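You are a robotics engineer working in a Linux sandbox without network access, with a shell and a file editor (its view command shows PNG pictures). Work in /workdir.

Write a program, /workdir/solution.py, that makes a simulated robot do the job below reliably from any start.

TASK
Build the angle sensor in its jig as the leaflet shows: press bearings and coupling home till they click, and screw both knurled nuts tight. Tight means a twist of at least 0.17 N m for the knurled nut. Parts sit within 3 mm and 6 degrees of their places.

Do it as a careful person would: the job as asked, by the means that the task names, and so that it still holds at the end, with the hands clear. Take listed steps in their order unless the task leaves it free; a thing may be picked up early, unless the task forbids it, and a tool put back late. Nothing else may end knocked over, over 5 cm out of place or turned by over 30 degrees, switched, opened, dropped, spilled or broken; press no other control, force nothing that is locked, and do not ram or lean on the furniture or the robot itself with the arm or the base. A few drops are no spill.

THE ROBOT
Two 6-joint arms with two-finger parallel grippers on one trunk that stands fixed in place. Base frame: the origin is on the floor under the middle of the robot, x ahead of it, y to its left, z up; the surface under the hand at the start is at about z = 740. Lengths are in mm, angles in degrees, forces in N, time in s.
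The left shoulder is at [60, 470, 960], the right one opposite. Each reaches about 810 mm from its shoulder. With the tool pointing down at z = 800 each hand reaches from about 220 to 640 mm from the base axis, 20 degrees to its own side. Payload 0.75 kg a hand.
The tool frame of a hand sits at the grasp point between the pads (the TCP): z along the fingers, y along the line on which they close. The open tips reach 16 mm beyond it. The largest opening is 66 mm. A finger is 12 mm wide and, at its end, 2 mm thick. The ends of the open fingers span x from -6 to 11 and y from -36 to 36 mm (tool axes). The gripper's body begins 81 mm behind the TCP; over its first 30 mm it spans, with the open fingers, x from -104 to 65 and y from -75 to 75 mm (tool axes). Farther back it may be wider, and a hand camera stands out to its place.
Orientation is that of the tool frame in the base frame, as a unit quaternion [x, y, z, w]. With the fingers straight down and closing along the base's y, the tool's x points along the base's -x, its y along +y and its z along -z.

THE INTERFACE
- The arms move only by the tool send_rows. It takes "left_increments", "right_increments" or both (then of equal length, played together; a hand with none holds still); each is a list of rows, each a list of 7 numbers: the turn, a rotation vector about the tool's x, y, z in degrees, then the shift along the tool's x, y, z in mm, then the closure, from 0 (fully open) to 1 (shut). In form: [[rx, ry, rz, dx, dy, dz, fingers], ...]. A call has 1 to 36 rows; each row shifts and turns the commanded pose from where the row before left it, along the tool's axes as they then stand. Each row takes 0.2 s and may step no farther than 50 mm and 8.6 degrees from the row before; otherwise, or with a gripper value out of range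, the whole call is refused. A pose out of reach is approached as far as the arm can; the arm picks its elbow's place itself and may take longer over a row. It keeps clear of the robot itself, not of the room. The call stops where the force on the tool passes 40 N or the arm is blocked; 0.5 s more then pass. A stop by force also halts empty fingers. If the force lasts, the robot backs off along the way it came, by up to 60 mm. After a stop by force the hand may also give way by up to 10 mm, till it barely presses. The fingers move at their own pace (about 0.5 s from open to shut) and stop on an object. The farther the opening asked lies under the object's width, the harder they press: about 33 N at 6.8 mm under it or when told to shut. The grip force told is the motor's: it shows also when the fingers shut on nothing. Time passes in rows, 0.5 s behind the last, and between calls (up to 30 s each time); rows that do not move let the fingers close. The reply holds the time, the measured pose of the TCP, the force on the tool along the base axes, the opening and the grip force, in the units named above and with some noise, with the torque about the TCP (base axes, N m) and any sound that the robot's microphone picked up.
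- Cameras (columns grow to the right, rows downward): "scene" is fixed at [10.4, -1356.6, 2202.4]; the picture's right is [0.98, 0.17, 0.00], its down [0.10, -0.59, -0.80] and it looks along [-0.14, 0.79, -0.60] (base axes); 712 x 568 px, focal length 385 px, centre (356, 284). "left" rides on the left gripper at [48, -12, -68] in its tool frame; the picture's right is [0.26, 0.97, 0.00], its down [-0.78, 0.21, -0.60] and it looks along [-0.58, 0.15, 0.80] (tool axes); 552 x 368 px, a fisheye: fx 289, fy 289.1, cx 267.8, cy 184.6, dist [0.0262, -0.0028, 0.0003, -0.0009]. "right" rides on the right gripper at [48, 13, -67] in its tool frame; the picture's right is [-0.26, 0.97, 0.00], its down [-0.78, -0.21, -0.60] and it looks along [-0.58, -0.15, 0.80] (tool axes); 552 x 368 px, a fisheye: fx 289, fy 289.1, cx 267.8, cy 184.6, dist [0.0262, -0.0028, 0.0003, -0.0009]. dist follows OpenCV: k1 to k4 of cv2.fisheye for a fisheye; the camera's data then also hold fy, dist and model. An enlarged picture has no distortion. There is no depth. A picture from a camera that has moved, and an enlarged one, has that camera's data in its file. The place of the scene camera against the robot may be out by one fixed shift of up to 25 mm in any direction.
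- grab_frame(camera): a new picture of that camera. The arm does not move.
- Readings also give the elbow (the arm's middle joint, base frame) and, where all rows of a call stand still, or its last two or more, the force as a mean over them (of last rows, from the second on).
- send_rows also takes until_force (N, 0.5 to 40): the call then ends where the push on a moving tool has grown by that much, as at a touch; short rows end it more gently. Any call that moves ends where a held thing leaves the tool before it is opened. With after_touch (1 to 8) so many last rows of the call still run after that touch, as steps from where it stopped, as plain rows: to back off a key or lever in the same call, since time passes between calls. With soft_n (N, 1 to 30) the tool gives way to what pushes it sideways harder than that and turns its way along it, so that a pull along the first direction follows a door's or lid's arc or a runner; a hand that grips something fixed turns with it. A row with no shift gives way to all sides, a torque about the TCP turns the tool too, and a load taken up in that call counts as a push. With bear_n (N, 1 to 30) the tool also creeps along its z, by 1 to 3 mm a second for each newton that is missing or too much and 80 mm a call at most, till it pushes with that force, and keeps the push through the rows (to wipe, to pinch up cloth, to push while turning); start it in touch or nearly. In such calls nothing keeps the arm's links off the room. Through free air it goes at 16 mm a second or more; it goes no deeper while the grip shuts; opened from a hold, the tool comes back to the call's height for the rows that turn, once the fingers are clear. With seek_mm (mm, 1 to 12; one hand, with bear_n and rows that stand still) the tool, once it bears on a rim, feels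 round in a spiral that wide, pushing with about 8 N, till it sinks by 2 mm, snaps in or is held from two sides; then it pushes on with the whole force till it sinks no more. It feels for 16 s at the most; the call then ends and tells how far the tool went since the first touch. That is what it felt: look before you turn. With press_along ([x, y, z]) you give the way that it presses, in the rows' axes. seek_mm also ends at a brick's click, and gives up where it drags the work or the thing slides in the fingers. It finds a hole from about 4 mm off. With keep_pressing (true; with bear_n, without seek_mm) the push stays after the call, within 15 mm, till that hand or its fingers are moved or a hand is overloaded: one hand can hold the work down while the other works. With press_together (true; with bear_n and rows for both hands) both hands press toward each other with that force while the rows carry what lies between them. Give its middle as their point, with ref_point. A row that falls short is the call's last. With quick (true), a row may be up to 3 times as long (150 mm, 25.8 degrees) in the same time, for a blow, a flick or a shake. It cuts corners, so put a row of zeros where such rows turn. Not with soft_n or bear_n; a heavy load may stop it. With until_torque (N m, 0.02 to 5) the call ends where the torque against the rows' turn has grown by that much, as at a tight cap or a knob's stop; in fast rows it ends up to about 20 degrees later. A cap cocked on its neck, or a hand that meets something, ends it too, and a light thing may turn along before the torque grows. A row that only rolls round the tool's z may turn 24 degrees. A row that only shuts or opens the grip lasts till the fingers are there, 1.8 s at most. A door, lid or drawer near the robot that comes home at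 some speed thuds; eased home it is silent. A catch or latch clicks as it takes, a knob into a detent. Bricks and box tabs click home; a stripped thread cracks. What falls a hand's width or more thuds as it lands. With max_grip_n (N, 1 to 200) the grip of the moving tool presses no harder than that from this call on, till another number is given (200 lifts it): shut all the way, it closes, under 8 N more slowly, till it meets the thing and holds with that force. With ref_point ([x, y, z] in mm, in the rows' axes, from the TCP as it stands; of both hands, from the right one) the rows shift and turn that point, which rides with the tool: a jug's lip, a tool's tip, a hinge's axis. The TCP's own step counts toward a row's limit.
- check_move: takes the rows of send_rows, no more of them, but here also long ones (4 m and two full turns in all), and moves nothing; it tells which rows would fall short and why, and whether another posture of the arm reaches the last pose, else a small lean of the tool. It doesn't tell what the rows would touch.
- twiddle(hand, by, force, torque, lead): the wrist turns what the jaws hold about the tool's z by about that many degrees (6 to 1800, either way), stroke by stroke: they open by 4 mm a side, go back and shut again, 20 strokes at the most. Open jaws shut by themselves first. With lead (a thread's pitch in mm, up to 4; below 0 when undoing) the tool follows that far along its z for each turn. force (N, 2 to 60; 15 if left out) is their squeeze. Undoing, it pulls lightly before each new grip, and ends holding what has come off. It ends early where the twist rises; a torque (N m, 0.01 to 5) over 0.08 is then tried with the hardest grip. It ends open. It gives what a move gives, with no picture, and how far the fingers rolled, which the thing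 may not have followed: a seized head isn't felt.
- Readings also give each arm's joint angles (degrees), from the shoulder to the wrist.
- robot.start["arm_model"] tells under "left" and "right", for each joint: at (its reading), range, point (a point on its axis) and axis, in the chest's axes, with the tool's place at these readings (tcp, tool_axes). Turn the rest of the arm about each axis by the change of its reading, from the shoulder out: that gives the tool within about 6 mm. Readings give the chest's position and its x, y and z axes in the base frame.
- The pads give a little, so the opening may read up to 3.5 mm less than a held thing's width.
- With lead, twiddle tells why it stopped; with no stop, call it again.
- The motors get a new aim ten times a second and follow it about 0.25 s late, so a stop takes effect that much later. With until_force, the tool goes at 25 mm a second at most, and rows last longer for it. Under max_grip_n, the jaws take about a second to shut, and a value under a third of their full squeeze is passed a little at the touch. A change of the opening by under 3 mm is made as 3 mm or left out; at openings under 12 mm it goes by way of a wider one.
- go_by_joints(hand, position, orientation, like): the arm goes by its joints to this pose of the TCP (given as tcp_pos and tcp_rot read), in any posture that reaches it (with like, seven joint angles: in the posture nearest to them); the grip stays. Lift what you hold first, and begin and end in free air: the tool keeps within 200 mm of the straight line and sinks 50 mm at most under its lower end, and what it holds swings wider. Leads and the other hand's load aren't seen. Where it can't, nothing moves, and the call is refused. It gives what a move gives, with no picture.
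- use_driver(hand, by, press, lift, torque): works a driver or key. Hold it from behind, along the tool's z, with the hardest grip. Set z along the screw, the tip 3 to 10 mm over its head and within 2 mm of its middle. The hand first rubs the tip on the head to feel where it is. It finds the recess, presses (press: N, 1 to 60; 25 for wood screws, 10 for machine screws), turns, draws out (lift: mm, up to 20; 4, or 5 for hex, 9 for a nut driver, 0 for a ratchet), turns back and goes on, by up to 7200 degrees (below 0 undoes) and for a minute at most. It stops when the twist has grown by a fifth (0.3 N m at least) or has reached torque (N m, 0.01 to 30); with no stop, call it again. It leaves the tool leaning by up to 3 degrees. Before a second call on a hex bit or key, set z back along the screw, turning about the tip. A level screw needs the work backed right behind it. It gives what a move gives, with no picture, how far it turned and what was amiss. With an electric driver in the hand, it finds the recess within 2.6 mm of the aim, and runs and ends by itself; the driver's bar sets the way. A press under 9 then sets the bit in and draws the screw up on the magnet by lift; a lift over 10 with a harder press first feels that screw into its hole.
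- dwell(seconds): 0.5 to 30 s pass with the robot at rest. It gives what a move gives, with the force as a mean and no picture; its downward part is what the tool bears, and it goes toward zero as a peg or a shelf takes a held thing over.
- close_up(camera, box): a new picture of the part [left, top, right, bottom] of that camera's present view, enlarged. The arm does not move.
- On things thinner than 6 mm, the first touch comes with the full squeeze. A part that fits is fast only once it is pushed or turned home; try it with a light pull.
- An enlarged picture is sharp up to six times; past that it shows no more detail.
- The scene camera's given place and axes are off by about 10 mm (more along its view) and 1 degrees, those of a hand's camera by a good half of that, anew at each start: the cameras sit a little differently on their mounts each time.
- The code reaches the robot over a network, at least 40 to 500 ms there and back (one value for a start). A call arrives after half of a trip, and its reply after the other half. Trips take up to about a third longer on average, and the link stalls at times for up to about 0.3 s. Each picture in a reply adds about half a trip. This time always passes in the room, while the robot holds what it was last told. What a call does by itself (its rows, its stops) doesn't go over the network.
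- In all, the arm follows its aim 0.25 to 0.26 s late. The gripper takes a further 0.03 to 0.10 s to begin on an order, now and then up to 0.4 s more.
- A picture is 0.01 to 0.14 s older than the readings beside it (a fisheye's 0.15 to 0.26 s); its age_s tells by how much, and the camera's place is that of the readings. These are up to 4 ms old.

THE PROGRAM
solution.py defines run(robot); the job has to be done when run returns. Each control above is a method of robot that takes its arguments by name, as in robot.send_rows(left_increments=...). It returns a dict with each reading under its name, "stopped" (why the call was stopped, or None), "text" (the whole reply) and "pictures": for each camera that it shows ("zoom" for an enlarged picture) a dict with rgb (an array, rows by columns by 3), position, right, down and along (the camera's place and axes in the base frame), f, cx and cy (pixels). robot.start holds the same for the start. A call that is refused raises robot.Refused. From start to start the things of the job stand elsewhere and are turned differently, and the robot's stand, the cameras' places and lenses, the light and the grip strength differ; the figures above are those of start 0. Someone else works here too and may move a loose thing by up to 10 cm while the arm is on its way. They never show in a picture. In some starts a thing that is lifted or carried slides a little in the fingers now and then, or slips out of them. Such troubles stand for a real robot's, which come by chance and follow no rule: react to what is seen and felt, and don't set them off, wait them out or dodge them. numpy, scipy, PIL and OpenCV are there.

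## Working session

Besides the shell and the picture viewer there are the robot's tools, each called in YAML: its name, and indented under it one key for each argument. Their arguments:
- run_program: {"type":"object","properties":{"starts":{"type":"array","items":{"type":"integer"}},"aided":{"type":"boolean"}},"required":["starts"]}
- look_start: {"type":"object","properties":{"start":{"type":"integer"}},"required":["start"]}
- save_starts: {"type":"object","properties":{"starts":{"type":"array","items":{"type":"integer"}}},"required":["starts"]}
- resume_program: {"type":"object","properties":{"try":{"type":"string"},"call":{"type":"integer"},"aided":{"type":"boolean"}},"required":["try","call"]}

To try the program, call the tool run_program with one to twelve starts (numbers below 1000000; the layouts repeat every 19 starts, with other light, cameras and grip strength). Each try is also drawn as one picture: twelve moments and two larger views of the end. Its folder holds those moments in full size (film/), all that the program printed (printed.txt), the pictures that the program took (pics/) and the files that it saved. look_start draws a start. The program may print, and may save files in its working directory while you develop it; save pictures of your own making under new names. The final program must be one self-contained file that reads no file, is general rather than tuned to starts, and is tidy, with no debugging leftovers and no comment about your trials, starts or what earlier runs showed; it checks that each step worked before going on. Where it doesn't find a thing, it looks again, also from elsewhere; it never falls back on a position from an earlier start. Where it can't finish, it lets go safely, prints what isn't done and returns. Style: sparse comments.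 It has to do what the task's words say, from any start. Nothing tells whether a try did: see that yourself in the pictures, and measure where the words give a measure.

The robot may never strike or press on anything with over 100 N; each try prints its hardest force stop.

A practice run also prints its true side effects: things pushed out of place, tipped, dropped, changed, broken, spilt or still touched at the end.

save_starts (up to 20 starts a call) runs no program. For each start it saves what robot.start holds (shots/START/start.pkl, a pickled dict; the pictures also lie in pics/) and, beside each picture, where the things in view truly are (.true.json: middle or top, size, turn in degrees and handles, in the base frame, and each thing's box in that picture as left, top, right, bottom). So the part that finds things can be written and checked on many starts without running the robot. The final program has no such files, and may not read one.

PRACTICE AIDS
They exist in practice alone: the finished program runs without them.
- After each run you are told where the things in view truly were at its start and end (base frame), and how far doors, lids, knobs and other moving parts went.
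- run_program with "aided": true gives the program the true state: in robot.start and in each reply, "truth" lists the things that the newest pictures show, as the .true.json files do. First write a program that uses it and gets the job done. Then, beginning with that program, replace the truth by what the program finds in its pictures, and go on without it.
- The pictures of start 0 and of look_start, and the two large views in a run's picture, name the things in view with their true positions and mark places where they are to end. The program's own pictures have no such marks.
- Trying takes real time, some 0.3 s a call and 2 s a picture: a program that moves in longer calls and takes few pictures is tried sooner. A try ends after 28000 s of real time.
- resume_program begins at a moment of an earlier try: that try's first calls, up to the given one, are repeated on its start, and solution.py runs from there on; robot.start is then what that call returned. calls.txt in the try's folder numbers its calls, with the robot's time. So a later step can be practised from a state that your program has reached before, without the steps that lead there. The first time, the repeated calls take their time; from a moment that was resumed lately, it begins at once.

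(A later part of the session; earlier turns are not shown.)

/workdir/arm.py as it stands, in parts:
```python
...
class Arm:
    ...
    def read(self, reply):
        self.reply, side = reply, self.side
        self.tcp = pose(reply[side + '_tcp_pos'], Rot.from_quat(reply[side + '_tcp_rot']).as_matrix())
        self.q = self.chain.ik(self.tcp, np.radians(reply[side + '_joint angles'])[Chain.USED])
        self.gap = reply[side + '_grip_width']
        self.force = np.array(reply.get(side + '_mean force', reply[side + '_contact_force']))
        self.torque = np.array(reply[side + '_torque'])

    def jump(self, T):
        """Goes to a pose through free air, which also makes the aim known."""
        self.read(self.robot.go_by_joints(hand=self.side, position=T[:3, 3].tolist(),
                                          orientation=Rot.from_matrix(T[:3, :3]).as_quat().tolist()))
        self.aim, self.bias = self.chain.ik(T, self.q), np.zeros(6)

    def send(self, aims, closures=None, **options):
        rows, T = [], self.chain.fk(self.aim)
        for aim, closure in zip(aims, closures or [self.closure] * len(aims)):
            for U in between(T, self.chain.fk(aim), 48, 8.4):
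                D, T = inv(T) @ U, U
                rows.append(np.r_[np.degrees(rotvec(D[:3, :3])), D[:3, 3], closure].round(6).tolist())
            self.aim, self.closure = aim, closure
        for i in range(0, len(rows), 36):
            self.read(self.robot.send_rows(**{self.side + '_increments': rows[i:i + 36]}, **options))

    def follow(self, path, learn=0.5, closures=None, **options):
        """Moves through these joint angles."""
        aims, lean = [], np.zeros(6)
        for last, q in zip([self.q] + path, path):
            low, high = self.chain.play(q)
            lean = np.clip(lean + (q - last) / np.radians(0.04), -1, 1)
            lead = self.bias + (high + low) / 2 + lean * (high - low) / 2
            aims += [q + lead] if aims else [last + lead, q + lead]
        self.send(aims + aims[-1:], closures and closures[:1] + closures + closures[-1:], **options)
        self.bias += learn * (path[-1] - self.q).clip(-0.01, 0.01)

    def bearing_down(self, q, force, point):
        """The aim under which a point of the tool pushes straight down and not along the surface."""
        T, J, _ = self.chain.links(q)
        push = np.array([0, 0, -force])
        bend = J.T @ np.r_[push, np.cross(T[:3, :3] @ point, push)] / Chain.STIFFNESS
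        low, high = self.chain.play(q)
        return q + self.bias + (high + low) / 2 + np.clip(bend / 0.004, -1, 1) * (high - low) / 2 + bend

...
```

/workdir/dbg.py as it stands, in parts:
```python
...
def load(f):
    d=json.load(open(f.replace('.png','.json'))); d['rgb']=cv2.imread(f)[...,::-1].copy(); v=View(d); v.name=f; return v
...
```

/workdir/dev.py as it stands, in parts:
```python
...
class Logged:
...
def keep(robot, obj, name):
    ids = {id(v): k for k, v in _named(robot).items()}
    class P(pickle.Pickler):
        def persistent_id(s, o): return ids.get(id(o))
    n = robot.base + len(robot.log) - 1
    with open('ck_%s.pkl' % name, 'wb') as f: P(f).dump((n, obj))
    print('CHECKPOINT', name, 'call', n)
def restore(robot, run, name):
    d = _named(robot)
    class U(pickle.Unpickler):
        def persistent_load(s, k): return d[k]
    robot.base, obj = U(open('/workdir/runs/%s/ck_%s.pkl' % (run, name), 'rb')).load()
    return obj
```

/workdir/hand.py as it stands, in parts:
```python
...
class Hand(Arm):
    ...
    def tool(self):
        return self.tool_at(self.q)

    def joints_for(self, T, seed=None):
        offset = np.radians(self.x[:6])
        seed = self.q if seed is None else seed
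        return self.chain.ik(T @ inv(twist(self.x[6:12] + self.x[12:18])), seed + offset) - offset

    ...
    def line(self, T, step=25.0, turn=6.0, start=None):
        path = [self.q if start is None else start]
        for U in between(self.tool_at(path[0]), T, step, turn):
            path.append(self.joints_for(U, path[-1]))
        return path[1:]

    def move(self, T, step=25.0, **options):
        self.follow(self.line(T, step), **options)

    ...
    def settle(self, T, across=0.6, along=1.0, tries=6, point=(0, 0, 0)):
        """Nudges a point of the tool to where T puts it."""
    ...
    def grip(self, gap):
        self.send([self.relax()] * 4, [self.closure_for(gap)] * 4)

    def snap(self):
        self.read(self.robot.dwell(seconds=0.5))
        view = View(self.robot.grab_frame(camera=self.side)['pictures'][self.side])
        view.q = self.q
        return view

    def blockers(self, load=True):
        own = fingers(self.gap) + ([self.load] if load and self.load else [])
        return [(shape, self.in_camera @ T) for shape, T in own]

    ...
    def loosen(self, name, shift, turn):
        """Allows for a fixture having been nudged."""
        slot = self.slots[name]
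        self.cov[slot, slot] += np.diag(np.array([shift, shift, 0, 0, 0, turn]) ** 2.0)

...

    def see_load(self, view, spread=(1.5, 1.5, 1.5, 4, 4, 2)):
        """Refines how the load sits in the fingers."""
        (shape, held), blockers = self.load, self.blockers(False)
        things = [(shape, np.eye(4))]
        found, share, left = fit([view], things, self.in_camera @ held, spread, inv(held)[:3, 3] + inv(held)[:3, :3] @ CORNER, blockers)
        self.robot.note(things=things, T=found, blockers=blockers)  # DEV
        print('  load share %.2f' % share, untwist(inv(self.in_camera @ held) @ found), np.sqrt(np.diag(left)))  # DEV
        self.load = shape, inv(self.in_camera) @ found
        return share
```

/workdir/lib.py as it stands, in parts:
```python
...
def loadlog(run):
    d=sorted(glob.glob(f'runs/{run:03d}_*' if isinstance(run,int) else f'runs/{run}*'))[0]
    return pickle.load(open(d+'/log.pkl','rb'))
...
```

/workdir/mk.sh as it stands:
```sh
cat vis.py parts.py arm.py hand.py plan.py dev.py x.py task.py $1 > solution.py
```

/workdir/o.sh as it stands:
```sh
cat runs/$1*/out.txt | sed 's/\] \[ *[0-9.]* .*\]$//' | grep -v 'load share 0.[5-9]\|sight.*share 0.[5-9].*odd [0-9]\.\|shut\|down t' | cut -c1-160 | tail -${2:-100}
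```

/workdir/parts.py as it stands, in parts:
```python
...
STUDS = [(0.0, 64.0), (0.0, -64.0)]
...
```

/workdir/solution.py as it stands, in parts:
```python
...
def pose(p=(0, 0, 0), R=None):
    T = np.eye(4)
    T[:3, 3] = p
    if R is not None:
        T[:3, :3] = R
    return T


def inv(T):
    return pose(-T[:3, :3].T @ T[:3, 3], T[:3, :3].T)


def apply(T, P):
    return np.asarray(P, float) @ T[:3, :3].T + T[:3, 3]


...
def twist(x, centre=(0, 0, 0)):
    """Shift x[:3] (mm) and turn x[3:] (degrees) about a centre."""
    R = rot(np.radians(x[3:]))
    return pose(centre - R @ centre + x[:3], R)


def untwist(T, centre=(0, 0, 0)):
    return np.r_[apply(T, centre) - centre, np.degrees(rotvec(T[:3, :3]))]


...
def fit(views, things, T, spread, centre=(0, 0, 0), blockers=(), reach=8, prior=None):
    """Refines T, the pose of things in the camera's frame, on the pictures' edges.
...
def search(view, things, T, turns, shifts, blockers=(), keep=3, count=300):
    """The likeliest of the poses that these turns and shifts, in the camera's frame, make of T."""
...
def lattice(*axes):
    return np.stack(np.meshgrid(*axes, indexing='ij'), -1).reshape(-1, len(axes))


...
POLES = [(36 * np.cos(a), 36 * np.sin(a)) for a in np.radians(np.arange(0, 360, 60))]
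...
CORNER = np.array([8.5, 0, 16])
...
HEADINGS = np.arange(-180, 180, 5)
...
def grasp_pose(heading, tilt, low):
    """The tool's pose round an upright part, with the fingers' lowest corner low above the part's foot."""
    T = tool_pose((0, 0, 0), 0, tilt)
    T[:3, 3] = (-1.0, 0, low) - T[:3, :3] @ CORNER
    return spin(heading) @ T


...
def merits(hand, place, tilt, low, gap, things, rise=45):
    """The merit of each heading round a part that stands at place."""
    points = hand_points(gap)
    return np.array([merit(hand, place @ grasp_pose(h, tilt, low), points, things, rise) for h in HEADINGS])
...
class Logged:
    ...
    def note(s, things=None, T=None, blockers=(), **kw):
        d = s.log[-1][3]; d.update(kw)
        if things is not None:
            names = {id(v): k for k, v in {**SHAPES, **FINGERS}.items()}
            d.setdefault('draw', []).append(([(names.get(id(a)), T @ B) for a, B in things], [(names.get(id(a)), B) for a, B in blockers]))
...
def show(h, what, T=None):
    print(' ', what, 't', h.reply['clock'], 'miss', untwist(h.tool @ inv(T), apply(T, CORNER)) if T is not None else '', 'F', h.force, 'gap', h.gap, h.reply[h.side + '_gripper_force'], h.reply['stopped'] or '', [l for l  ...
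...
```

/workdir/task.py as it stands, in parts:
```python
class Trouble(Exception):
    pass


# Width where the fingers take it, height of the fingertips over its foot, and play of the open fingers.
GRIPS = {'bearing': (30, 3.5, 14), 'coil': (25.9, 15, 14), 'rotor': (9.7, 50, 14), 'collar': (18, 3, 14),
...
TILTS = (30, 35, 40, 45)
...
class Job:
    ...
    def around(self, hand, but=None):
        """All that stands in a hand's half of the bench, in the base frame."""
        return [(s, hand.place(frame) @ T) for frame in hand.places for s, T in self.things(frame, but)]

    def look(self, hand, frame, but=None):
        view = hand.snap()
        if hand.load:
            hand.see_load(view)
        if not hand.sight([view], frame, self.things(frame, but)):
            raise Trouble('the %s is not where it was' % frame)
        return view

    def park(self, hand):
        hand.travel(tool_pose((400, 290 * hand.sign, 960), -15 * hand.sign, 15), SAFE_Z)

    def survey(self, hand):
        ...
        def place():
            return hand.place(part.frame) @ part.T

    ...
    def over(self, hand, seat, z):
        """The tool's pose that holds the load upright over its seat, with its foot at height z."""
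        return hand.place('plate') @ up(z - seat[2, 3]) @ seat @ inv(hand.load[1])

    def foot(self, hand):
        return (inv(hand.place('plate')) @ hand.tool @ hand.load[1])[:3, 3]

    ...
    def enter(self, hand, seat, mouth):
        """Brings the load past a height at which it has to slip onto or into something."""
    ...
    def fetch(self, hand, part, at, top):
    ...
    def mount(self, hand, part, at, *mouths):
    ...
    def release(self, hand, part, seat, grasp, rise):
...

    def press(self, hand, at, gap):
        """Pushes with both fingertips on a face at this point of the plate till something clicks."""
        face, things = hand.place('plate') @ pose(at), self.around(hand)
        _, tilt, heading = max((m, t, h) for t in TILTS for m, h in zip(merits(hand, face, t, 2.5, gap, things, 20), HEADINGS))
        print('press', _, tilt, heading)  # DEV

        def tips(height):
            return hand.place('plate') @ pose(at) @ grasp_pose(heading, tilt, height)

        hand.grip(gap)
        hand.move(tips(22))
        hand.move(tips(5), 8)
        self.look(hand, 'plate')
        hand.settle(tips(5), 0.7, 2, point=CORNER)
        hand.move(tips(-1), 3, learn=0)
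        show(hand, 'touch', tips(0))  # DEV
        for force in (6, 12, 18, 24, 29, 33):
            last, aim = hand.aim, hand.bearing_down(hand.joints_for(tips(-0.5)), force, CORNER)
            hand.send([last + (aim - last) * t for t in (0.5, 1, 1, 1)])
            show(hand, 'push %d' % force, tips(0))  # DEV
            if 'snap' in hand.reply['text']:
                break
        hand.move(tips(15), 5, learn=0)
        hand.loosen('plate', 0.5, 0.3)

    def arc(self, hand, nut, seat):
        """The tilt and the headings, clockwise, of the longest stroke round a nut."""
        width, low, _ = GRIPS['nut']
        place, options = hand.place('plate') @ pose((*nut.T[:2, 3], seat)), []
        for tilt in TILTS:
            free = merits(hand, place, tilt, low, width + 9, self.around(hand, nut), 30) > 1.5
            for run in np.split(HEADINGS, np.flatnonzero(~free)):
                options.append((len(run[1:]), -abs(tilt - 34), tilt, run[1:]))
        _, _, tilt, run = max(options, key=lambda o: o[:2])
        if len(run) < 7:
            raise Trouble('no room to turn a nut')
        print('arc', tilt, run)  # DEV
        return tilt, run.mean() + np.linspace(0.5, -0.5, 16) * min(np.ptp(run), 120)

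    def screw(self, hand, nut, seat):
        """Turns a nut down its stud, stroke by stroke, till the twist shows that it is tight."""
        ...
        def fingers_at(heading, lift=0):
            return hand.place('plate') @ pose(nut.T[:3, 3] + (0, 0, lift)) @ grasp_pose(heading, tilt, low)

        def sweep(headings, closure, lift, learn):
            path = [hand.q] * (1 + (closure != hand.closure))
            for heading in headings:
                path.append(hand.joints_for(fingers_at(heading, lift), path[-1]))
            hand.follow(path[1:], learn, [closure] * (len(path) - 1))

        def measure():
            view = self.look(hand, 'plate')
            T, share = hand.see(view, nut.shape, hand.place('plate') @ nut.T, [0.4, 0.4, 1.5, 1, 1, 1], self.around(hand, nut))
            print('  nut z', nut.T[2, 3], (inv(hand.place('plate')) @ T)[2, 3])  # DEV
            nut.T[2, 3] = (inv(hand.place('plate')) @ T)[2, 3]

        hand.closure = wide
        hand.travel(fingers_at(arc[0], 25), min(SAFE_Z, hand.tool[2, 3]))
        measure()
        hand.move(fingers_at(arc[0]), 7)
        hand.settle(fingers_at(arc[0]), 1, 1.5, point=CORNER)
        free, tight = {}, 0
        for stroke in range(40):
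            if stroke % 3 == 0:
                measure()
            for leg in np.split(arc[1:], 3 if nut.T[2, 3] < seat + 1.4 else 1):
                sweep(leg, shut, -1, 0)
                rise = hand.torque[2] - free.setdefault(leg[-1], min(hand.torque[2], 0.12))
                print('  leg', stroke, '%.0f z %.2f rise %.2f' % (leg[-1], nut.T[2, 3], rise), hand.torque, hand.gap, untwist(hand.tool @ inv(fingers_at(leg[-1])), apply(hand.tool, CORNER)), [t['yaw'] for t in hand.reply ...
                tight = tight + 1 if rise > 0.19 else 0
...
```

```bash
cd /workdir; cat > e.py <<'EOF'
@logged
def run(robot):
    j = restore(robot, '028_start1', 'pressed'); L, R, P = j.left, j.right, j.parts
    j.park(L)
    j.mount(R, P[9], (*STUDS[0], 55.6), 59.3)
    j.mount(R, P[8], (*STUDS[1], 55.6), 59.3); keep(robot, j, 'nuts')
    j.screw(R, P[8], 50); j.park(R); keep(robot, j, 'near')
    j.screw(L, P[9], 50); j.park(L); keep(robot, j, 'far')
EOF
sh mk.sh e.py
```

```text
(no output)
```

resume_program:
  try: "028_start1"
  call: 432
  aided: true

```text
start 1: the program ran to its end; ended at 987 s after 165 calls; force stops 0; side effects: none; picture: runs/036_start1/film.png
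truly, at the start (base frame, mm): red coil middle [403.0, 236.0, 759.0], turned -88.0 degrees; yellow coil middle [463.0, 306.0, 759.0], turned -88.0 degrees; blue coil middle [401.0, 304.0, 759.0], turned -88.0 degrees; red coil middle [467.0, 170.0, 759.0], turned -88.0 degrees; yellow coil middle [405.0, 168.0, 759.0], turned -88.0 degrees; blue coil middle [465.0, 238.0, 759.0], turned -88.0 degrees; sensor rotor middle [519.0, -235.0, 784.0], turned -88.0 degrees; brass collar middle [451.0, -288.0, 751.0], turned -88.0 degrees; bearing bridge middle [591.0, -302.0, 752.0], turned -88.0 degrees; white pillar middle [523.0, -335.0, 767.0], turned -88.0 degrees; white pillar middle [525.0, -390.0, 767.0], turned -88.0 degrees; ball bearing middle [527.0, 280.0, 750.0], turned -88.0 degrees; knurled nut middle [453.0, -340.0, 753.0], turned -88.0 degrees; ball bearing middle [530.0, 200.0, 750.0], turned -88.0 degrees; knurled nut middle [455.0, -396.0, 753.0], turned -88.0 degrees; shaft coupling middle [448.0, -230.0, 759.0], turned -88.0 degrees
truly, at the end (base frame, mm): red coil middle [522.0, 31.0, 773.0], turned 160.0 degrees; yellow coil middle [576.0, -1.0, 773.0], turned -37.0 degrees; blue coil middle [558.0, 31.0, 773.0], turned -80.0 degrees; red coil middle [558.0, -32.0, 773.0], turned -39.0 degrees; yellow coil middle [504.0, 0.0, 773.0], turned -126.0 degrees; blue coil middle [522.0, -31.0, 773.0], turned 180.0 degrees; sensor rotor middle [540.0, 0.0, 797.0], turned -140.0 degrees; brass collar middle [539.0, -1.0, 796.0], turned -144.0 degrees; bearing bridge middle [540.0, 0.0, 808.0], turned -90.0 degrees; white pillar middle [540.0, 63.0, 781.0], turned -9.0 degrees; white pillar middle [540.0, -64.0, 781.0], turned -123.0 degrees; ball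 bearing middle [540.0, 0.0, 815.0], turned -175.0 degrees; knurled nut middle [540.0, 64.0, 823.0], turned 22.0 degrees; ball bearing middle [540.0, 0.0, 765.0], turned -137.0 degrees; knurled nut middle [540.0, -64.0, 817.0], turned 58.0 degrees; shaft coupling middle [449.0, -230.0, 759.0], turned -88.0 degrees
EXC Traceback (most recent call last):
  File "solution.py", line 802, in run
    try: main(R)
         ~~~~^^^
  File "solution.py", line 1119, in run
    j.screw(R, P[8], 50); j.park(R); keep(robot, j, 'near')
    ~~~~~~~^^^^^^^^^^^^^
  File "solution.py", line 1098, in screw
    measure()
    ~~~~~~~^^
  File "solution.py", line 1085, in measure
    view = self.look(hand, 'plate')
  File "solution.py", line 859, in look
    raise Trouble('the %s is not where it was' % frame)
<run_path>.Trouble: the plate is not where it was

calls 165 real 648 cpu 12
```

```bash
cd /workdir; sh o.sh 036 150 | grep -v TRUTH
```

```text
plan nut [ 10.11  45.   -60.    55.     9.9    6.78]
  see share 0.67 [-0.02 -0.01 -0.03  0.01  0.    0.  
  see share 0.64 [-0.05  0.04  0.03  0.    0.   -0.  
  hover [-0.04  0.18 64.12] 666.7
  lower to 55.6 extra 0.0 [ 1.38  1.34 59.38] F [0.7 0.9 0.8]
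  lower to 55.6 extra 2.0 [ 0.28  0.75 56.41] F [3.6 5.6 4.6]
  see share 0.70 [-0.11  0.48  0.33 -0.08  0.32 -0.  
plan nut [  13.19   30.   -105.     60.      9.9     9.34]
  see share 0.64 [ 0.02 -0.05 -0.02  0.   -0.    0.  
  see share 0.64 [ 0.01  0.02 -0.    0.   -0.01 -0.  
  hover [-0.3   0.1  64.34] 712.5
  lower to 55.6 extra 0.0 [ 0.13 -0.29 56.01] F [-1.3 -0.4  1. ]
  see share 0.73 [ 0.22  0.2   0.17  0.33 -0.15 -0.  
CHECKPOINT nuts call 484
arc 35 [-20 -15 -10  -5   0   5  10  15  20  25  30  35  40  45  50  55  60  65  70  75  80  85  90  95 100 105]
  see share 0.76 [ 0.17  0.08  0.02 -0.04  0.05 -0.  
  nut z 55.6 55.61823689060975
  see share 0.69 [ 0.2   0.11  0.07 -0.15  0.14 -0.  
  nut z 55.61823689060975 55.69249449656843
  leg 0 -18 z 55.69 rise 0.00 [ 0.22 -0.09  0.1 ] 23.7 [-0.08 -0.16 -0.01  0.61 -0.14 -0.66] [-45.0] 
  leg 1 -18 z 55.36 rise -0.02 [ 0.23 -0.08  0.08] 23.7 [-0.44  0.06  0.42  0.6   0.01 -0.53] [-167.0] 
  leg 2 -18 z 55.03 rise -0.03 [ 0.13 -0.07  0.07] 23.7 [-0.46  0.24  0.36  0.49  0.03 -0.56] [73.0] 
  see share 0.70 [ 0.19  0.07 -0.01  0.04  0.05 -0.  
  nut z 54.69249449656842 54.68069289712514
  leg 3 -18 z 54.68 rise -0.07 [ 0.2  -0.05  0.03] 23.7 [-0.24  0.18  0.81  0.44 -0.09 -0.57] [-48.0] 
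  leg 4 -18 z 54.35 rise 0.01 [ 0.16 -0.05  0.11] 23.7 [-0.94  0.51 -0.53  0.73  0.2  -0.63] [-170.0] 
  leg 5 -18 z 54.01 rise -0.02 [0.08 0.07 0.08] 23.7 [-1.26  0.67  0.5   0.76  0.08 -0.38] [68.0] 
  see share 0.70 [ 0.21  0.08 -0.03  0.03  0.09 -0.  
  nut z 53.680692897125134 53.64922043471097
  leg 6 -18 z 53.65 rise -0.05 [0.01 0.07 0.05] 23.7 [-0.78  0.29 -0.04  0.7  -0.14  0.01] [-57.0] 
  leg 7 -18 z 53.32 rise -0.04 [ 0.14 -0.01  0.06] 23.3 [-0.42  0.4   0.59  0.49  0.02 -0.39] [179.0] 
  leg 8 -18 z 52.98 rise -0.02 [0.14 0.04 0.08] 23.3 [-0.67  0.61  0.52  0.48  0.14 -0.29] [58.0] 
  see share 0.70 [ 0.24  0.09 -0.    0.    0.02 -0.  
  nut z 52.64922043471096 52.64782444466482
  leg 9 -18 z 52.65 rise -0.03 [0.18 0.03 0.07] 23.3 [-1.28  0.28  0.54  0.51  0.03 -0.57] [-63.0] 
  leg 10 -18 z 52.31 rise 0.00 [ 0.18 -0.03  0.1 ] 23.3 [-0.45  0.19 -0.83  0.42  0.16 -0.6 ] [177.0] 
  leg 11 -18 z 51.98 rise -0.04 [0.22 0.   0.06] 23.3 [-0.33  0.41  0.1   0.66  0.01 -0.29] [56.0] 
  see share 0.71 [ 0.27  0.09 -0.   -0.    0.17 -0.  
  nut z 51.64782444466481 51.6433340746205
  leg 12 -18 z 51.64 rise -0.05 [ 0.18 -0.05  0.05] 23.3 [-1.58  0.59 -0.07  0.35  0.21 -0.67] [-64.0] 
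  leg 13 62 z 51.31 rise 0.00 [-0.12  0.28  0.08] 23.3 [-0.68 -0.   -0.49  0.3   0.33 -0.04] [-104.0] 
  leg 13 23 z 51.31 rise 0.00 [0.14 0.15 0.02] 23.3 [-0.6   0.18 -0.59  0.33  0.28 -0.88] [-144.0] 
  leg 13 -18 z 51.31 rise -0.02 [0.08 0.06 0.08] 23.3 [-0.66  0.23 -0.54  0.47 -0.2  -0.52] [176.0] 
  leg 14 62 z 50.98 rise 0.02 [-0.03  0.21  0.1 ] 23.3 [-0.86 -0.62 -0.45  0.09  0.66  0.51] [137.0] 
  leg 14 23 z 50.98 rise 0.01 [0.14 0.09 0.03] 23.3 [-1.    0.01 -0.75  0.06  0.23 -0.37] [96.0] 
  leg 14 -18 z 50.98 rise -0.03 [0.14 0.03 0.07] 23.3 [-0.99  0.34 -0.8   0.34  0.09 -0.32] [56.0] 
  see share 0.71 [ 0.19  0.05 -0.01  0.01  0.19 -0.  
  nut z 50.64333407462049 50.634613122620976
  leg 15 62 z 50.63 rise -0.03 [-0.01  0.3   0.05] 23.3 [-0.28 -0.04  0.3   0.46  0.34 -0.06] [16.0] 
  leg 15 23 z 50.63 rise -0.01 [0.17 0.13 0.01] 23.3 [-0.27 -0.07 -0.12  0.6   0.07 -0.34] [-24.0] 
  leg 15 -18 z 50.63 rise -0.07 [0.09 0.08 0.03] 23.3 [-0.58  0.09 -0.07  0.62  0.04 -0.36] [-64.0] 
  leg 16 62 z 50.30 rise -0.05 [0.01 0.11 0.03] 23.3 [-0.17  0.41  0.58  0.16  0.26  0.14] [-104.0] 
  leg 16 23 z 50.30 rise 0.04 [0.22 0.03 0.06] 23.3 [ 0.15  0.11  0.21  0.35  0.29 -0.39] [-144.0] 
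  leg 16 -18 z 50.30 rise -0.04 [ 0.16 -0.01  0.06] 23.3 [-0.03 -0.03 -0.04  0.6  -0.07 -0.36] [176.0] 
  leg 17 62 z 50.00 rise -0.01 [-0.14  0.27  0.07] 23.3 [-0.81 -1.11  1.26  0.21  0.35  0.34] [136.0] 
  leg 17 23 z 50.00 rise 0.03 [0.12 0.11 0.05] 23.3 [-1.24 -0.4   0.92  0.63  0.06 -0.46] [96.0] 
  leg 17 -18 z 50.00 rise 0.19 [-0.14 -0.04  0.29] 23.3 [-0.8   0.07  0.77 -0.46  0.15  0.88] [63.0] 
  see share 0.72 [ 0.21  0.01 -0.24  0.04  0.22  0.  
  nut z 50.0 49.76480215385982
  leg 18 62 z 49.76 rise 0.32 [0.04 0.17 0.4 ] 23.7 [ 0.56  4.    2.01  0.75 -0.78  1.22] [58.0] 
  leg 18 23 z 49.76 rise -0.01 [ 0.   -0.06  0.01] 0.0 [ 4.75  0.26  8.67  0.87 -0.83 -0.29] [58.0] stopped in row 8 (right hand): the held thing left the tool;
  leg 18 -18 z 49.76 rise -0.03 [0.07 0.   0.07] 0.0 [ 3.71 -1.37 14.51  1.65 -1.07 -0.36] [58.0] 
  leg 19 62 z 50.00 rise -0.05 [-0.03  0.11  0.03] 0.0 [ 4.68  0.24 12.95  1.43 -1.09  0.07] [58.0] 
  leg 19 23 z 50.00 rise -0.04 [-0.01  0.04 -0.02] 0.0 [ 4.92 -0.25 12.82  1.17 -1.02 -0.31] [58.0] 
  leg 19 -18 z 50.00 rise -0.06 [ 0.04 -0.03  0.04] 0.0 [ 2.84 -0.24 11.51  1.18 -1.   -0.38] [58.0] 
  leg 20 62 z 50.00 rise -0.06 [-0.03  0.06  0.02] 0.0 [ 3.4   1.39 11.41  0.98 -1.04 -0.06] [58.0] 
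  leg 20 23 z 50.00 rise 0.01 [ 0.08 -0.02  0.03] 0.0 [ 2.85  0.76 11.71  1.08 -0.93 -0.1 ] [58.0] 
  leg 20 -18 z 50.00 rise -0.05 [ 0.05 -0.04  0.05] 0.0 [ 2.54  0.46 11.61  1.01 -0.97 -0.19] [58.0] 
  see share 0.71 [ 0.24  0.15 -0.17  0.15  0.17 -0.  
  nut z 50.0 49.833494031202235
  leg 21 62 z 49.83 rise -0.05 [-0.03  0.07  0.03] 0.0 [ 3.05  1.16  9.18  0.91 -1.11  0.3 ] [58.0] 
  leg 21 23 z 49.83 rise -0.02 [ 0.06 -0.05  0.  ] 0.0 [ 2.83  0.83  9.37  0.89 -0.92  0.02] [58.0] 
  leg 21 -18 z 49.83 rise -0.06 [ 0.08 -0.03  0.04] 0.0 [ 1.15  0.61  8.98  0.97 -0.93 -0.05] [58.0] 
  leg 22 62 z 50.00 rise -0.03 [0.02 0.1  0.05] 0.0 [ 2.36  1.02  8.54  1.01 -1.06  0.33] [58.0] 
  leg 22 23 z 50.00 rise 0.02 [ 0.05 -0.03  0.04] 0.0 [ 2.4   0.76  7.38  0.58 -0.6   0.07] [58.0] 
  leg 22 -18 z 50.00 rise -0.03 [0.05 0.   0.07] 0.0 [ 1.67  0.62  7.03  0.87 -0.91 -0.08] [58.0] 
  leg 23 62 z 50.00 rise -0.16 [ 0.06 -0.06 -0.08] 0.0 [ 1.69  1.85  6.53  0.46 -0.55 14.53] [58.0] stopped in row 6 (right hand): the held thing left the tool;
  leg 23 23 z 50.00 rise -0.06 [-0.13  0.17 -0.04] 0.0 [ 6.71  5.12  7.88  0.66 -0.96 14.61] [58.0] 
  leg 23 -18 z 50.00 rise -0.06 [ 0.13 -0.04  0.04] 0.0 [ 5.13  2.37  8.15  0.45 -1.33 14.55] [58.0] 
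  sight plate share 0.58 odd 36.3 [ 2.68  2.41  0.91  0.21  0.03 -0.16
  see share 0.68 [ 0.15  0.07 -0.03  0.16  0.17 -0.  
  nut z 50.0 49.97353470046187
  leg 24 62 z 49.97 rise -0.04 [0.04 0.02 0.04] 0.0 [ 4.32  5.36 58.33 -0.94 -5.49 53.23] [58.0] 
  leg 24 23 z 49.97 rise -0.01 [-0.08  0.02  0.01] 0.0 [-0.93  9.75 51.26 -3.03 -5.18 93.86] [58.0] 
  leg 24 -18 z 49.97 rise -0.06 [-0.07  0.03  0.04] 0.0 [ -7.84   9.31  52.25  -5.56  -4.5  134.72] [58.0] 
  leg 25 62 z 50.00 rise -0.11 [ 0.   -0.05 -0.03] 0.0 [-0.89 -1.97 73.03 -1.38 -8.32 59.17] [58.0] 
  leg 25 23 z 50.00 rise 0.03 [-0.06  0.08  0.05] 0.0 [  3.51   2.14  49.38  -3.77  -6.07 100.15] [58.0] 
  leg 25 -18 z 50.00 rise -0.13 [-0.02 -0.1  -0.03] 0.0 [ -5.66   5.61  69.39  -7.9   -6.74 140.82] [58.0] 
  leg 26 62 z 50.00 rise -0.07 [-0.02  0.02  0.01] 0.0 [ -4.5  -13.18  83.18  -1.46 -10.89  66.9 ] [58.0] 
  leg 26 23 z 50.00 rise 0.01 [-0.03  0.09  0.03] 0.0 [  0.38  -6.23  80.74  -5.38 -10.34 107.44] [58.0] 
  leg 26 -18 z 50.00 rise -0.15 [ 0.   -0.03 -0.05] 0.0 [ -3.72   2.48  86.81 -10.65  -9.63 148.05] [58.0] 
  sight plate share 0.61 odd 72.6 [ 4.19  4.    1.62  0.45  0.01 -0.09
Traceback (most recent call last):
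  File "solution.py", line 802, in run
    try: main(R)
         ~~~~^^^
  File "solution.py", line 1119, in run
    j.screw(R, P[8], 50); j.park(R); keep(robot, j, 'near')
    ~~~~~~~^^^^^^^^^^^^^
  File "solution.py", line 1098, in screw
    measure()
    ~~~~~~~^^
  File "solution.py", line 1085, in measure
    view = self.look(hand, 'plate')
  File "solution.py", line 859, in look
    raise Trouble('the %s is not where it was' % frame)
<run_path>.Trouble: the plate is not where it was
```

```bash
cd /workdir; python - <<'EOF'
from lib import *
L=loadlog('036')
for i,(n,kw,r,c) in enumerate(L):
    if r.get('stopped'):
        print(i,n,r['text'][:900]); print([ (L[k][2].get('right_tcp_pos'),L[k][2].get('right_contact_force')) for k in (i-1,i,i+1)]); print(np.array(kw['right_increments']))
import collections
t=collections.defaultdict(list)
for n,kw,r,c in L[1:]: t[n].append(c['real'])
print({k:(len(v),round(np.mean(v),2)) for k,v in t.items()})
EOF
cat lib.py
```

```text
122 send_rows clock: 909.0
left_tcp_pos: [403.6, 282.6, 972.1]
left_tcp_rot: [0.104, 0.983, -0.041, 0.149]
left_contact_force: [0.0, -0.4, -0.5]
left_torque: [0.03, -0.02, 0.01]
left_grip_width: 22.6
left_gripper_force: 0.0
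left_joint angles: [29.9, -2.1, 0.0, 111.5, -3.2, 53.2, 19.4]
left_elbow: [102.0, 446.0, 1262.1]
right_tcp_pos: [534.9, -53.4, 847.4]
right_tcp_rot: [-0.203, 0.922, 0.069, 0.323]
right_contact_force: [-0.6, -1.3, 2.3]
right_torque: [0.0, -0.06, 0.01]
right_grip_width: 0.0
right_gripper_force: 23.5
right_joint angles: [45.3, 42.6, 0.0, 74.5, -27.3, 29.0, 40.5]
right_elbow: [233.9, -295.0, 1140.0]
right joints allow a turn about the tool's z of: [130.0, -210.0]
chest position: [-0.1, 0.0, 959.9]
chest axes: [[1.0, 0.0, 0.0], [0.0, 1.0, 0.0], [0.0, 0.0, 1.0]]
stopped in row 8 (right hand): the held thing left the tool; the commanded pose is now the measured one
[([535.4, -57.8, 837.4], [8.4, 7.0, -1.7]), ([534.9, -53.4, 847.4], [-0.6, -1.3, 2.3]), ([536.0, -52.9, 853.0], [-4.4, -6.2, 0.9])]
[[-0.38 -0.97 -1.16 -4.29  1.13 -0.16  1.  ]
 [ 2.36  0.35  3.78  1.45  0.19 -0.16  1.  ]
 [ 2.36  0.35  3.78  1.46  0.08 -0.15  1.  ]
 [ 4.11 -0.26  6.43 -1.36  2.03 -0.33  1.  ]
 [ 4.01 -0.12  6.44 -0.92  2.44 -0.18  1.  ]
 [ 4.35  2.07  6.3  15.56  2.33 16.42  1.  ]
 [ 4.32  0.1   6.47  0.01  1.46  0.07  1.  ]
 [ 0.    0.    0.    0.    0.    0.    1.  ]]
143 send_rows clock: 960.7
left_tcp_pos: [403.6, 282.6, 972.1]
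left_tcp_rot: [0.104, 0.983, -0.041, 0.149]
left_contact_force: [-0.1, 0.2, -0.2]
left_torque: [0.0, -0.02, 0.01]
left_grip_width: 22.6
left_gripper_force: 0.1
left_joint angles: [29.9, -2.2, 0.0, 111.5, -3.2, 53.2, 19.4]
left_elbow: [102.0, 446.0, 1262.1]
right_tcp_pos: [537.0, -61.7, 840.2]
right_tcp_rot: [-0.603, 0.737, 0.168, 0.255]
right_contact_force: [-0.2, -0.1, -0.7]
right_torque: [0.06, -0.06, -0.08]
right_grip_width: 0.0
right_gripper_force: 25.7
right_joint angles: [33.9, 46.4, 0.0, 67.3, 32.9, 42.0, -64.8]
right_elbow: [274.2, -325.9, 1124.2]
right joints allow a turn about the tool's z of: [240.0, -110.0]
chest position: [-0.1, 0.0, 959.9]
chest axes: [[1.0, 0.0, 0.0], [0.0, 1.0, 0.0], [0.0, 0.0, 1.0]]
stopped in row 6 (right hand): the held thing left the tool; the commanded pose is now the measured one
[([539.1, -63.2, 839.4], [-7.2, -4.0, 0.5]), ([537.0, -61.7, 840.2], [-0.2, -0.1, -0.7]), ([538.4, -53.2, 846.6], [-1.7, -2.0, 15.3])]
[[  1.51  -0.74  -0.63 -12.4   -3.15 -15.25   1.  ]
 [  0.     0.     0.     0.     0.     0.     1.  ]
 [  4.46  -0.14   6.2   -4.27   1.26  -1.09   1.  ]
 [  4.57   0.12   6.29   0.36   0.4   -0.32   1.  ]
 [  4.52  -0.13   6.44  -0.65   0.61  -0.38   1.  ]
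 [  4.49  -0.19   6.44  -0.94   0.73  -0.43   1.  ]
 [  4.43  -0.25   6.44  -1.24   0.97  -0.45   1.  ]
 [  0.     0.     0.     0.     0.     0.     1.  ]]
{'send_rows': (119, np.float64(5.02)), 'dwell': (23, np.float64(0.69)), 'grab_frame': (23, np.float64(0.85))}
from dbg import *
for f in ('parts.py','arm.py','hand.py'): exec(open(f).read())
def loadlog(run):
    d=sorted(glob.glob(f'runs/{run:03d}_*' if isinstance(run,int) else f'runs/{run}*'))[0]
    return pickle.load(open(d+'/log.pkl','rb'))
def rtcp(r,h): return pose(r[h+'_tcp_pos'],Rot.from_quat(r[h+'_tcp_rot']).as_matrix())
def rq(r,h): return np.radians(r[h+'_joint angles'])[Chain.USED]
def commands(L,h):
    T=None
    for n,kw,r,_ in L:
        if n=='go_by_joints' and kw['hand']==h: T=pose(kw['position'],Rot.from_quat(kw['orientation']).as_matrix())
        elif n=='send_rows' and h+'_increments' in kw and T is not None:
            for row in kw[h+'_increments']: T=T@pose(row[3:6],rot(np.radians(row[:3])))
            yield T,r,kw
def views(run):
    d=sorted(glob.glob(f'runs/{run:03d}_*' if isinstance(run,int) else f'runs/{run}*'))[0]; L=pickle.load(open(d+'/log.pkl','rb')); out=[]; last=None
    files=sorted((f for f in glob.glob(d+'/pics/*.png') if '/000_' not in f),key=lambda f:int(f.split('/')[-1].split('_')[0]))
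    for i,(n,kw,r,c) in enumerate(L):
        if 'left_tcp_pos' in r: last=r
        if n in('grab_frame','close_up'):
            h=kw['camera']; v=load(files[len(out)]); v.i=i; v.hand=h; v.r=last; v.note=c
            if h!='scene': v.gap=last[h+'_grip_width']; v.tcp=rtcp(last,h); v.mount=inv(v.tcp)@v.read
            out.append(v)
    return L,out
def findmount(v):
    th=fingers(v.gap); T=inv(v.mount)
    sh=lattice(np.arange(-14,14.1,.8),np.arange(-14,14.1,.8),np.arange(-21,22,3))
    R=[fit([v],th,t,[8,8,8,.7,.7,.7],v.mount[:3,3],reach=10,prior=T) for t in search(v,th,T,np.tile(np.eye(3),(len(sh),1,1)),sh,count=150)]
    return max(R,key=lambda r:r[1])
def scan(v,th,C,mid,block,span=(170,130)):
    T=C@pose(mid); g=lattice(np.arange(-span[0],span[0]+1,7),np.arange(-span[1],span[1]+1,7),np.arange(-180,180,5))
    R=Rot.from_euler('z',g[:,2:],degrees=True).as_matrix(); turns=T[:3,:3]@R@T[:3,:3].T
    shifts=apply(T,np.c_[g[:,:2],0*g[:,0]])-turns@T[:3,3]
    c=search(v.halved(),th,T,turns,shifts,keep=8,count=200)
    R=[fit([v],th,t,[10,10,10,3,3,5],np.zeros(3),block,reach=10) for t in c]
    return sorted(R,key=lambda r:-r[1])

def drawn(v,scale=1,gamma=1):
    img=overlay(v,[],scale=scale,gamma=gamma); S={**SHAPES,**FINGERS}
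    for (th,bl),c in zip(v.note.get('draw',[])[-3:],((255,0,255),(0,255,255),(255,255,0))):
        img=overlay(v,[(S[a],B) for a,B in th if a in S],[(S[a],B) for a,B in bl if a in S],scale,c,img)
    cv2.putText(img,str(v.i),(4,14),0,.5,(255,255,255)); return img
class Fake:
    def __init__(s,k=0): s.start=pickle.load(open(f'shots/{k}/start.pkl','rb'))
    def note(s,**k): pass
```

```bash
cd /workdir; cp task.py old/task_036.py; cp hand.py old/hand_036.py; cp arm.py old/arm_036.py; python - <<'EOF'
import re
s=open('arm.py').read()
s='''class Trouble(Exception):
    """A step did not work."""


'''+s
s=s.replace('''            self.read(self.robot.send_rows(**{self.side + '_increments': rows[i:i + 36]}, **options))
''','''            self.play_rows(rows[i:i + 36])

    def play_rows(self, rows):
        self.read(self.robot.send_rows(**{self.side + '_increments': rows}))
        if self.reply['stopped']:
            self.aim = None
            raise Trouble(self.reply['stopped'])

    def regain(self):
        """After a stop: rises straight into free air and makes the aim known again."""
        self.read(self.robot.dwell(seconds=1))
        step = self.tcp[:3, :3].T @ (0, 0, 7)
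        rows = [[0, 0, 0, *step.tolist(), self.closure]] * 9
        self.read(self.robot.send_rows(**{self.side + '_increments': rows}))
        self.jump(pose((0, 0, 25)) @ self.tcp)
''')
s=s.replace("def send(self, aims, closures=None, **options):","def send(self, aims, closures=None):")
s=s.replace("def follow(self, path, learn=0.5, closures=None, **options):","def follow(self, path, learn=0.5, closures=None):")
s=s.replace("closures and closures[:1] + closures + closures[-1:], **options)","closures and closures[:1] + closures + closures[-1:])")
open('arm.py','w').write(s)
s=open('hand.py').read()
s=s.replace('''    def move(self, T, step=25.0, **options):
        self.follow(self.line(T, step), **options)''','''    def move(self, T, step=25.0, learn=0.5):
        self.follow(self.line(T, step), learn)''')
a=s.index('    def see_load'); 
s=s[:a]+'''    def see_load(self, view):
        """Refines how the load sits in the fingers, which it may have slid in. Gives the share of edges found."""
        (shape, held), blockers = self.load, self.blockers(False)
        things, T, centre = [(shape, np.eye(4))], self.in_camera @ held, apply(inv(held), CORNER)
        found, share, left = fit([view], things, T, [1.5, 1.5, 1.5, 4, 4, 2], centre, blockers)
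        if share < 0.5:
            slides = lattice(np.arange(-12, 12.1, 1.5), [0], np.arange(-12, 15.1, 1.5), [0], np.arange(-28, 29, 4), [0])
            moves = self.in_camera @ np.array([twist(x, CORNER) for x in slides]) @ inv(self.in_camera)
            for G in search(view, things, T, moves[:, :3, :3], moves[:, :3, 3], blockers, 5, 150):
                other = fit([view], things, G, [1.5, 1.5, 1.5, 4, 4, 3], centre, blockers, 6)
                if other[1] > share + 0.03:
                    found, share, left = other
        self.robot.note(things=things, T=found, blockers=blockers)  # DEV
        print('  load share %.2f' % share, untwist(inv(T) @ found), np.sqrt(np.diag(left)))  # DEV
        self.load = shape, inv(self.in_camera) @ found
        return share
'''
open('hand.py','w').write(s)
s=open('task.py').read()
s=s[s.index('# Width where'):]
a=s.index('    def press(self'); b=s.index('    def arc(self')
s=s[:a]+'''    def push(self, hand, goal, point):
        """Pushes straight down on a point of the tool, harder and harder, till something clicks."""
        for force in (6, 12, 18, 23, 27, 31, 34):
            last, aim = hand.aim, hand.bearing_down(hand.joints_for(goal()), force, point)
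            hand.send([last + (aim - last) * t for t in (0.5, 1, 1, 1)])
            show(hand, 'push %d' % force, goal())  # DEV
            if 'snap' in hand.reply['text']:
                return True
            if np.linalg.norm(hand.force) > 34:
                break
        return False

    def press(self, hand, at, gap):
        """Presses a face at this point of the plate with both fingertips. True if it clicked."""
        face, things = hand.place('plate') @ pose(at), self.around(hand)
        _, tilt, heading = max((m, t, h) for t in TILTS for m, h in zip(merits(hand, face, t, 2.5, gap, things, 20), HEADINGS))
        print('press', _, tilt, heading)  # DEV

        def tips(height):
            return hand.place('plate') @ pose(at) @ grasp_pose(heading, tilt, height)

        hand.grip(gap)
        hand.move(tips(22))
        hand.move(tips(5), 8)
        self.look(hand, 'plate')
        hand.settle(tips(5), 0.7, 2, point=CORNER)
        hand.move(tips(-1), 3, learn=0)
        show(hand, 'touch', tips(0))  # DEV
        clicked = self.push(hand, lambda: tips(-0.5), CORNER)
        hand.move(tips(15), 5, learn=0)
        hand.loosen('plate', 0.5, 0.3)
        return clicked

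    def couple(self, hand, part, at, mouth):
        grasp, seat = self.fetch(hand, part, at, mouth)
        self.enter(hand, seat, mouth)
        clicked = self.push(hand, lambda: self.over(hand, seat, self.foot(hand)[2] - 0.5), hand.load[1][:3, 3])
        self.release(hand, part, seat, grasp, 25)
        return clicked

'''+s[b:]
a=s.index('        free, tight = {}, 0')
s=s[:a]+'''        start = arc[0]
        for stroke in range(40):
            if stroke % 3 == 0 or nut.T[2, 3] < seat + 0.9:
                measure()
            for leg in np.split(arc[1:], 5 if nut.T[2, 3] < seat + 0.8 else 1):
                sweep(leg, shut, -1, 0)
                print('  leg', stroke, '%.0f z %.2f' % (leg[-1], nut.T[2, 3]), hand.torque, hand.gap, untwist(hand.tool @ inv(fingers_at(leg[-1])), apply(hand.tool, CORNER)), [t['yaw'] for t in hand.reply.get('truth', []) if 'nut' in t['name'] and t['centre'][1] * hand.sign > 0 and t['centre'][2] > 790])  # DEV
                if hand.torque[2] > 0.2:
                    break
            else:
                nut.T[2, 3] = max(nut.T[2, 3] - np.ptp(arc) / 360, seat)
                sweep(arc[-2::-1], wide, 0, 0.3)
                hand.loosen('plate', 0.3, 0.2)
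                continue
            sweep([leg[-1]], wide, 0, 0)
            short, rises = arc.mean() + np.linspace(8, -8, 5), []
            for closure in (wide, shut, shut, wide):
                sweep(np.linspace(leg[-1], short[0], 3 + int(abs(leg[-1] - short[0]) / 8)), wide, 0, 0.3)
                hand.loosen('plate', 0.3, 0.2)
                measure()
                hand.settle(fingers_at(short[0]), 1, 1.5, point=CORNER)
                sweep(short[1:], closure, -1, 0)
                print('  short', closure, hand.torque, hand.gap, untwist(hand.tool @ inv(fingers_at(short[-1])), apply(hand.tool, CORNER)), [t['yaw'] for t in hand.reply.get('truth', []) if 'nut' in t['name'] and t['centre'][1] * hand.sign > 0 and t['centre'][2] > 790], 'heard' in hand.reply['text'])  # DEV
                leg = short
                sweep([leg[-1]], wide, 0, 0)
            hand.move(fingers_at(leg[-1], 25), 6, learn=0)
            nut.T[2, 3] = seat
            return
        raise Trouble('a nut would not get tight')
'''
open('task.py','w').write(s)
EOF
cat > e.py <<'EOF'
def tell(robot, h, part):
    for t in robot.log[-1][2].get('truth', []):
        if part.kind in t['name']: print('   ', t['name'], t['centre'], t['tilt'], t['yaw'])
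@logged
def run(robot):
    j = Job(robot); L, R, P = j.left, j.right, j.parts
    j.survey(R); j.survey(L)
    def do(h, part, at, *m):
        print('== MOUNT', part.kind, h.reply['clock'], len(robot.log) - 1)
        try:
            j.mount(h, part, at, *m); return True
        except Trouble as t:
            print('TROUBLE', part.kind, t, h.reply['clock'], h.tool[:3, 3], h.gap, len(robot.log) - 1)
            if h.aim is None: h.regain()
            h.snap(); tell(robot, h, part)
            if h.gap > 3 and h.load: raise
            h.load = None; h.closure = 0; j.park(h); h.snap(); tell(robot, h, part); keep(robot, j, 'lost%d' % P.index(part)); part.frame = None
            return False
    if do(L, P[6], (0, 0, 1), 4): print('CLICK', j.press(L, (0, 0, 10), 20)); P[6].T[2, 3] = 0
    for k, i in (5, 3), (0, 5), (4, 4), (1, 2), (3, 0), (2, 1): do(L, P[i], (*POLES[k], 0), 30)
    j.park(L); keep(robot, j, 'coils')
    if not do(R, P[14], (0, 0, 2), 9): return
    do(R, P[10], (0, 0, 31), 72)
    if not (do(R, P[13], (*STUDS[0], 0), 59.3) & do(R, P[12], (*STUDS[1], 0), 59.3) and do(R, P[15], (0, 0, 42), 72, 59.3)): return
    j.park(R)
    if do(L, P[7], (0, 0, 51), 72, 54): print('CLICK', j.press(L, (0, 0, 60), 22)); P[7].T[2, 3] = 50
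    j.park(L)
    do(R, P[9], (*STUDS[0], 55.6), 59.3); do(R, P[8], (*STUDS[1], 55.6), 59.3); keep(robot, j, 'nuts')
EOF
sh mk.sh e.py; python -c "exec(open('solution.py').read())"
```

```text
(no output)
```

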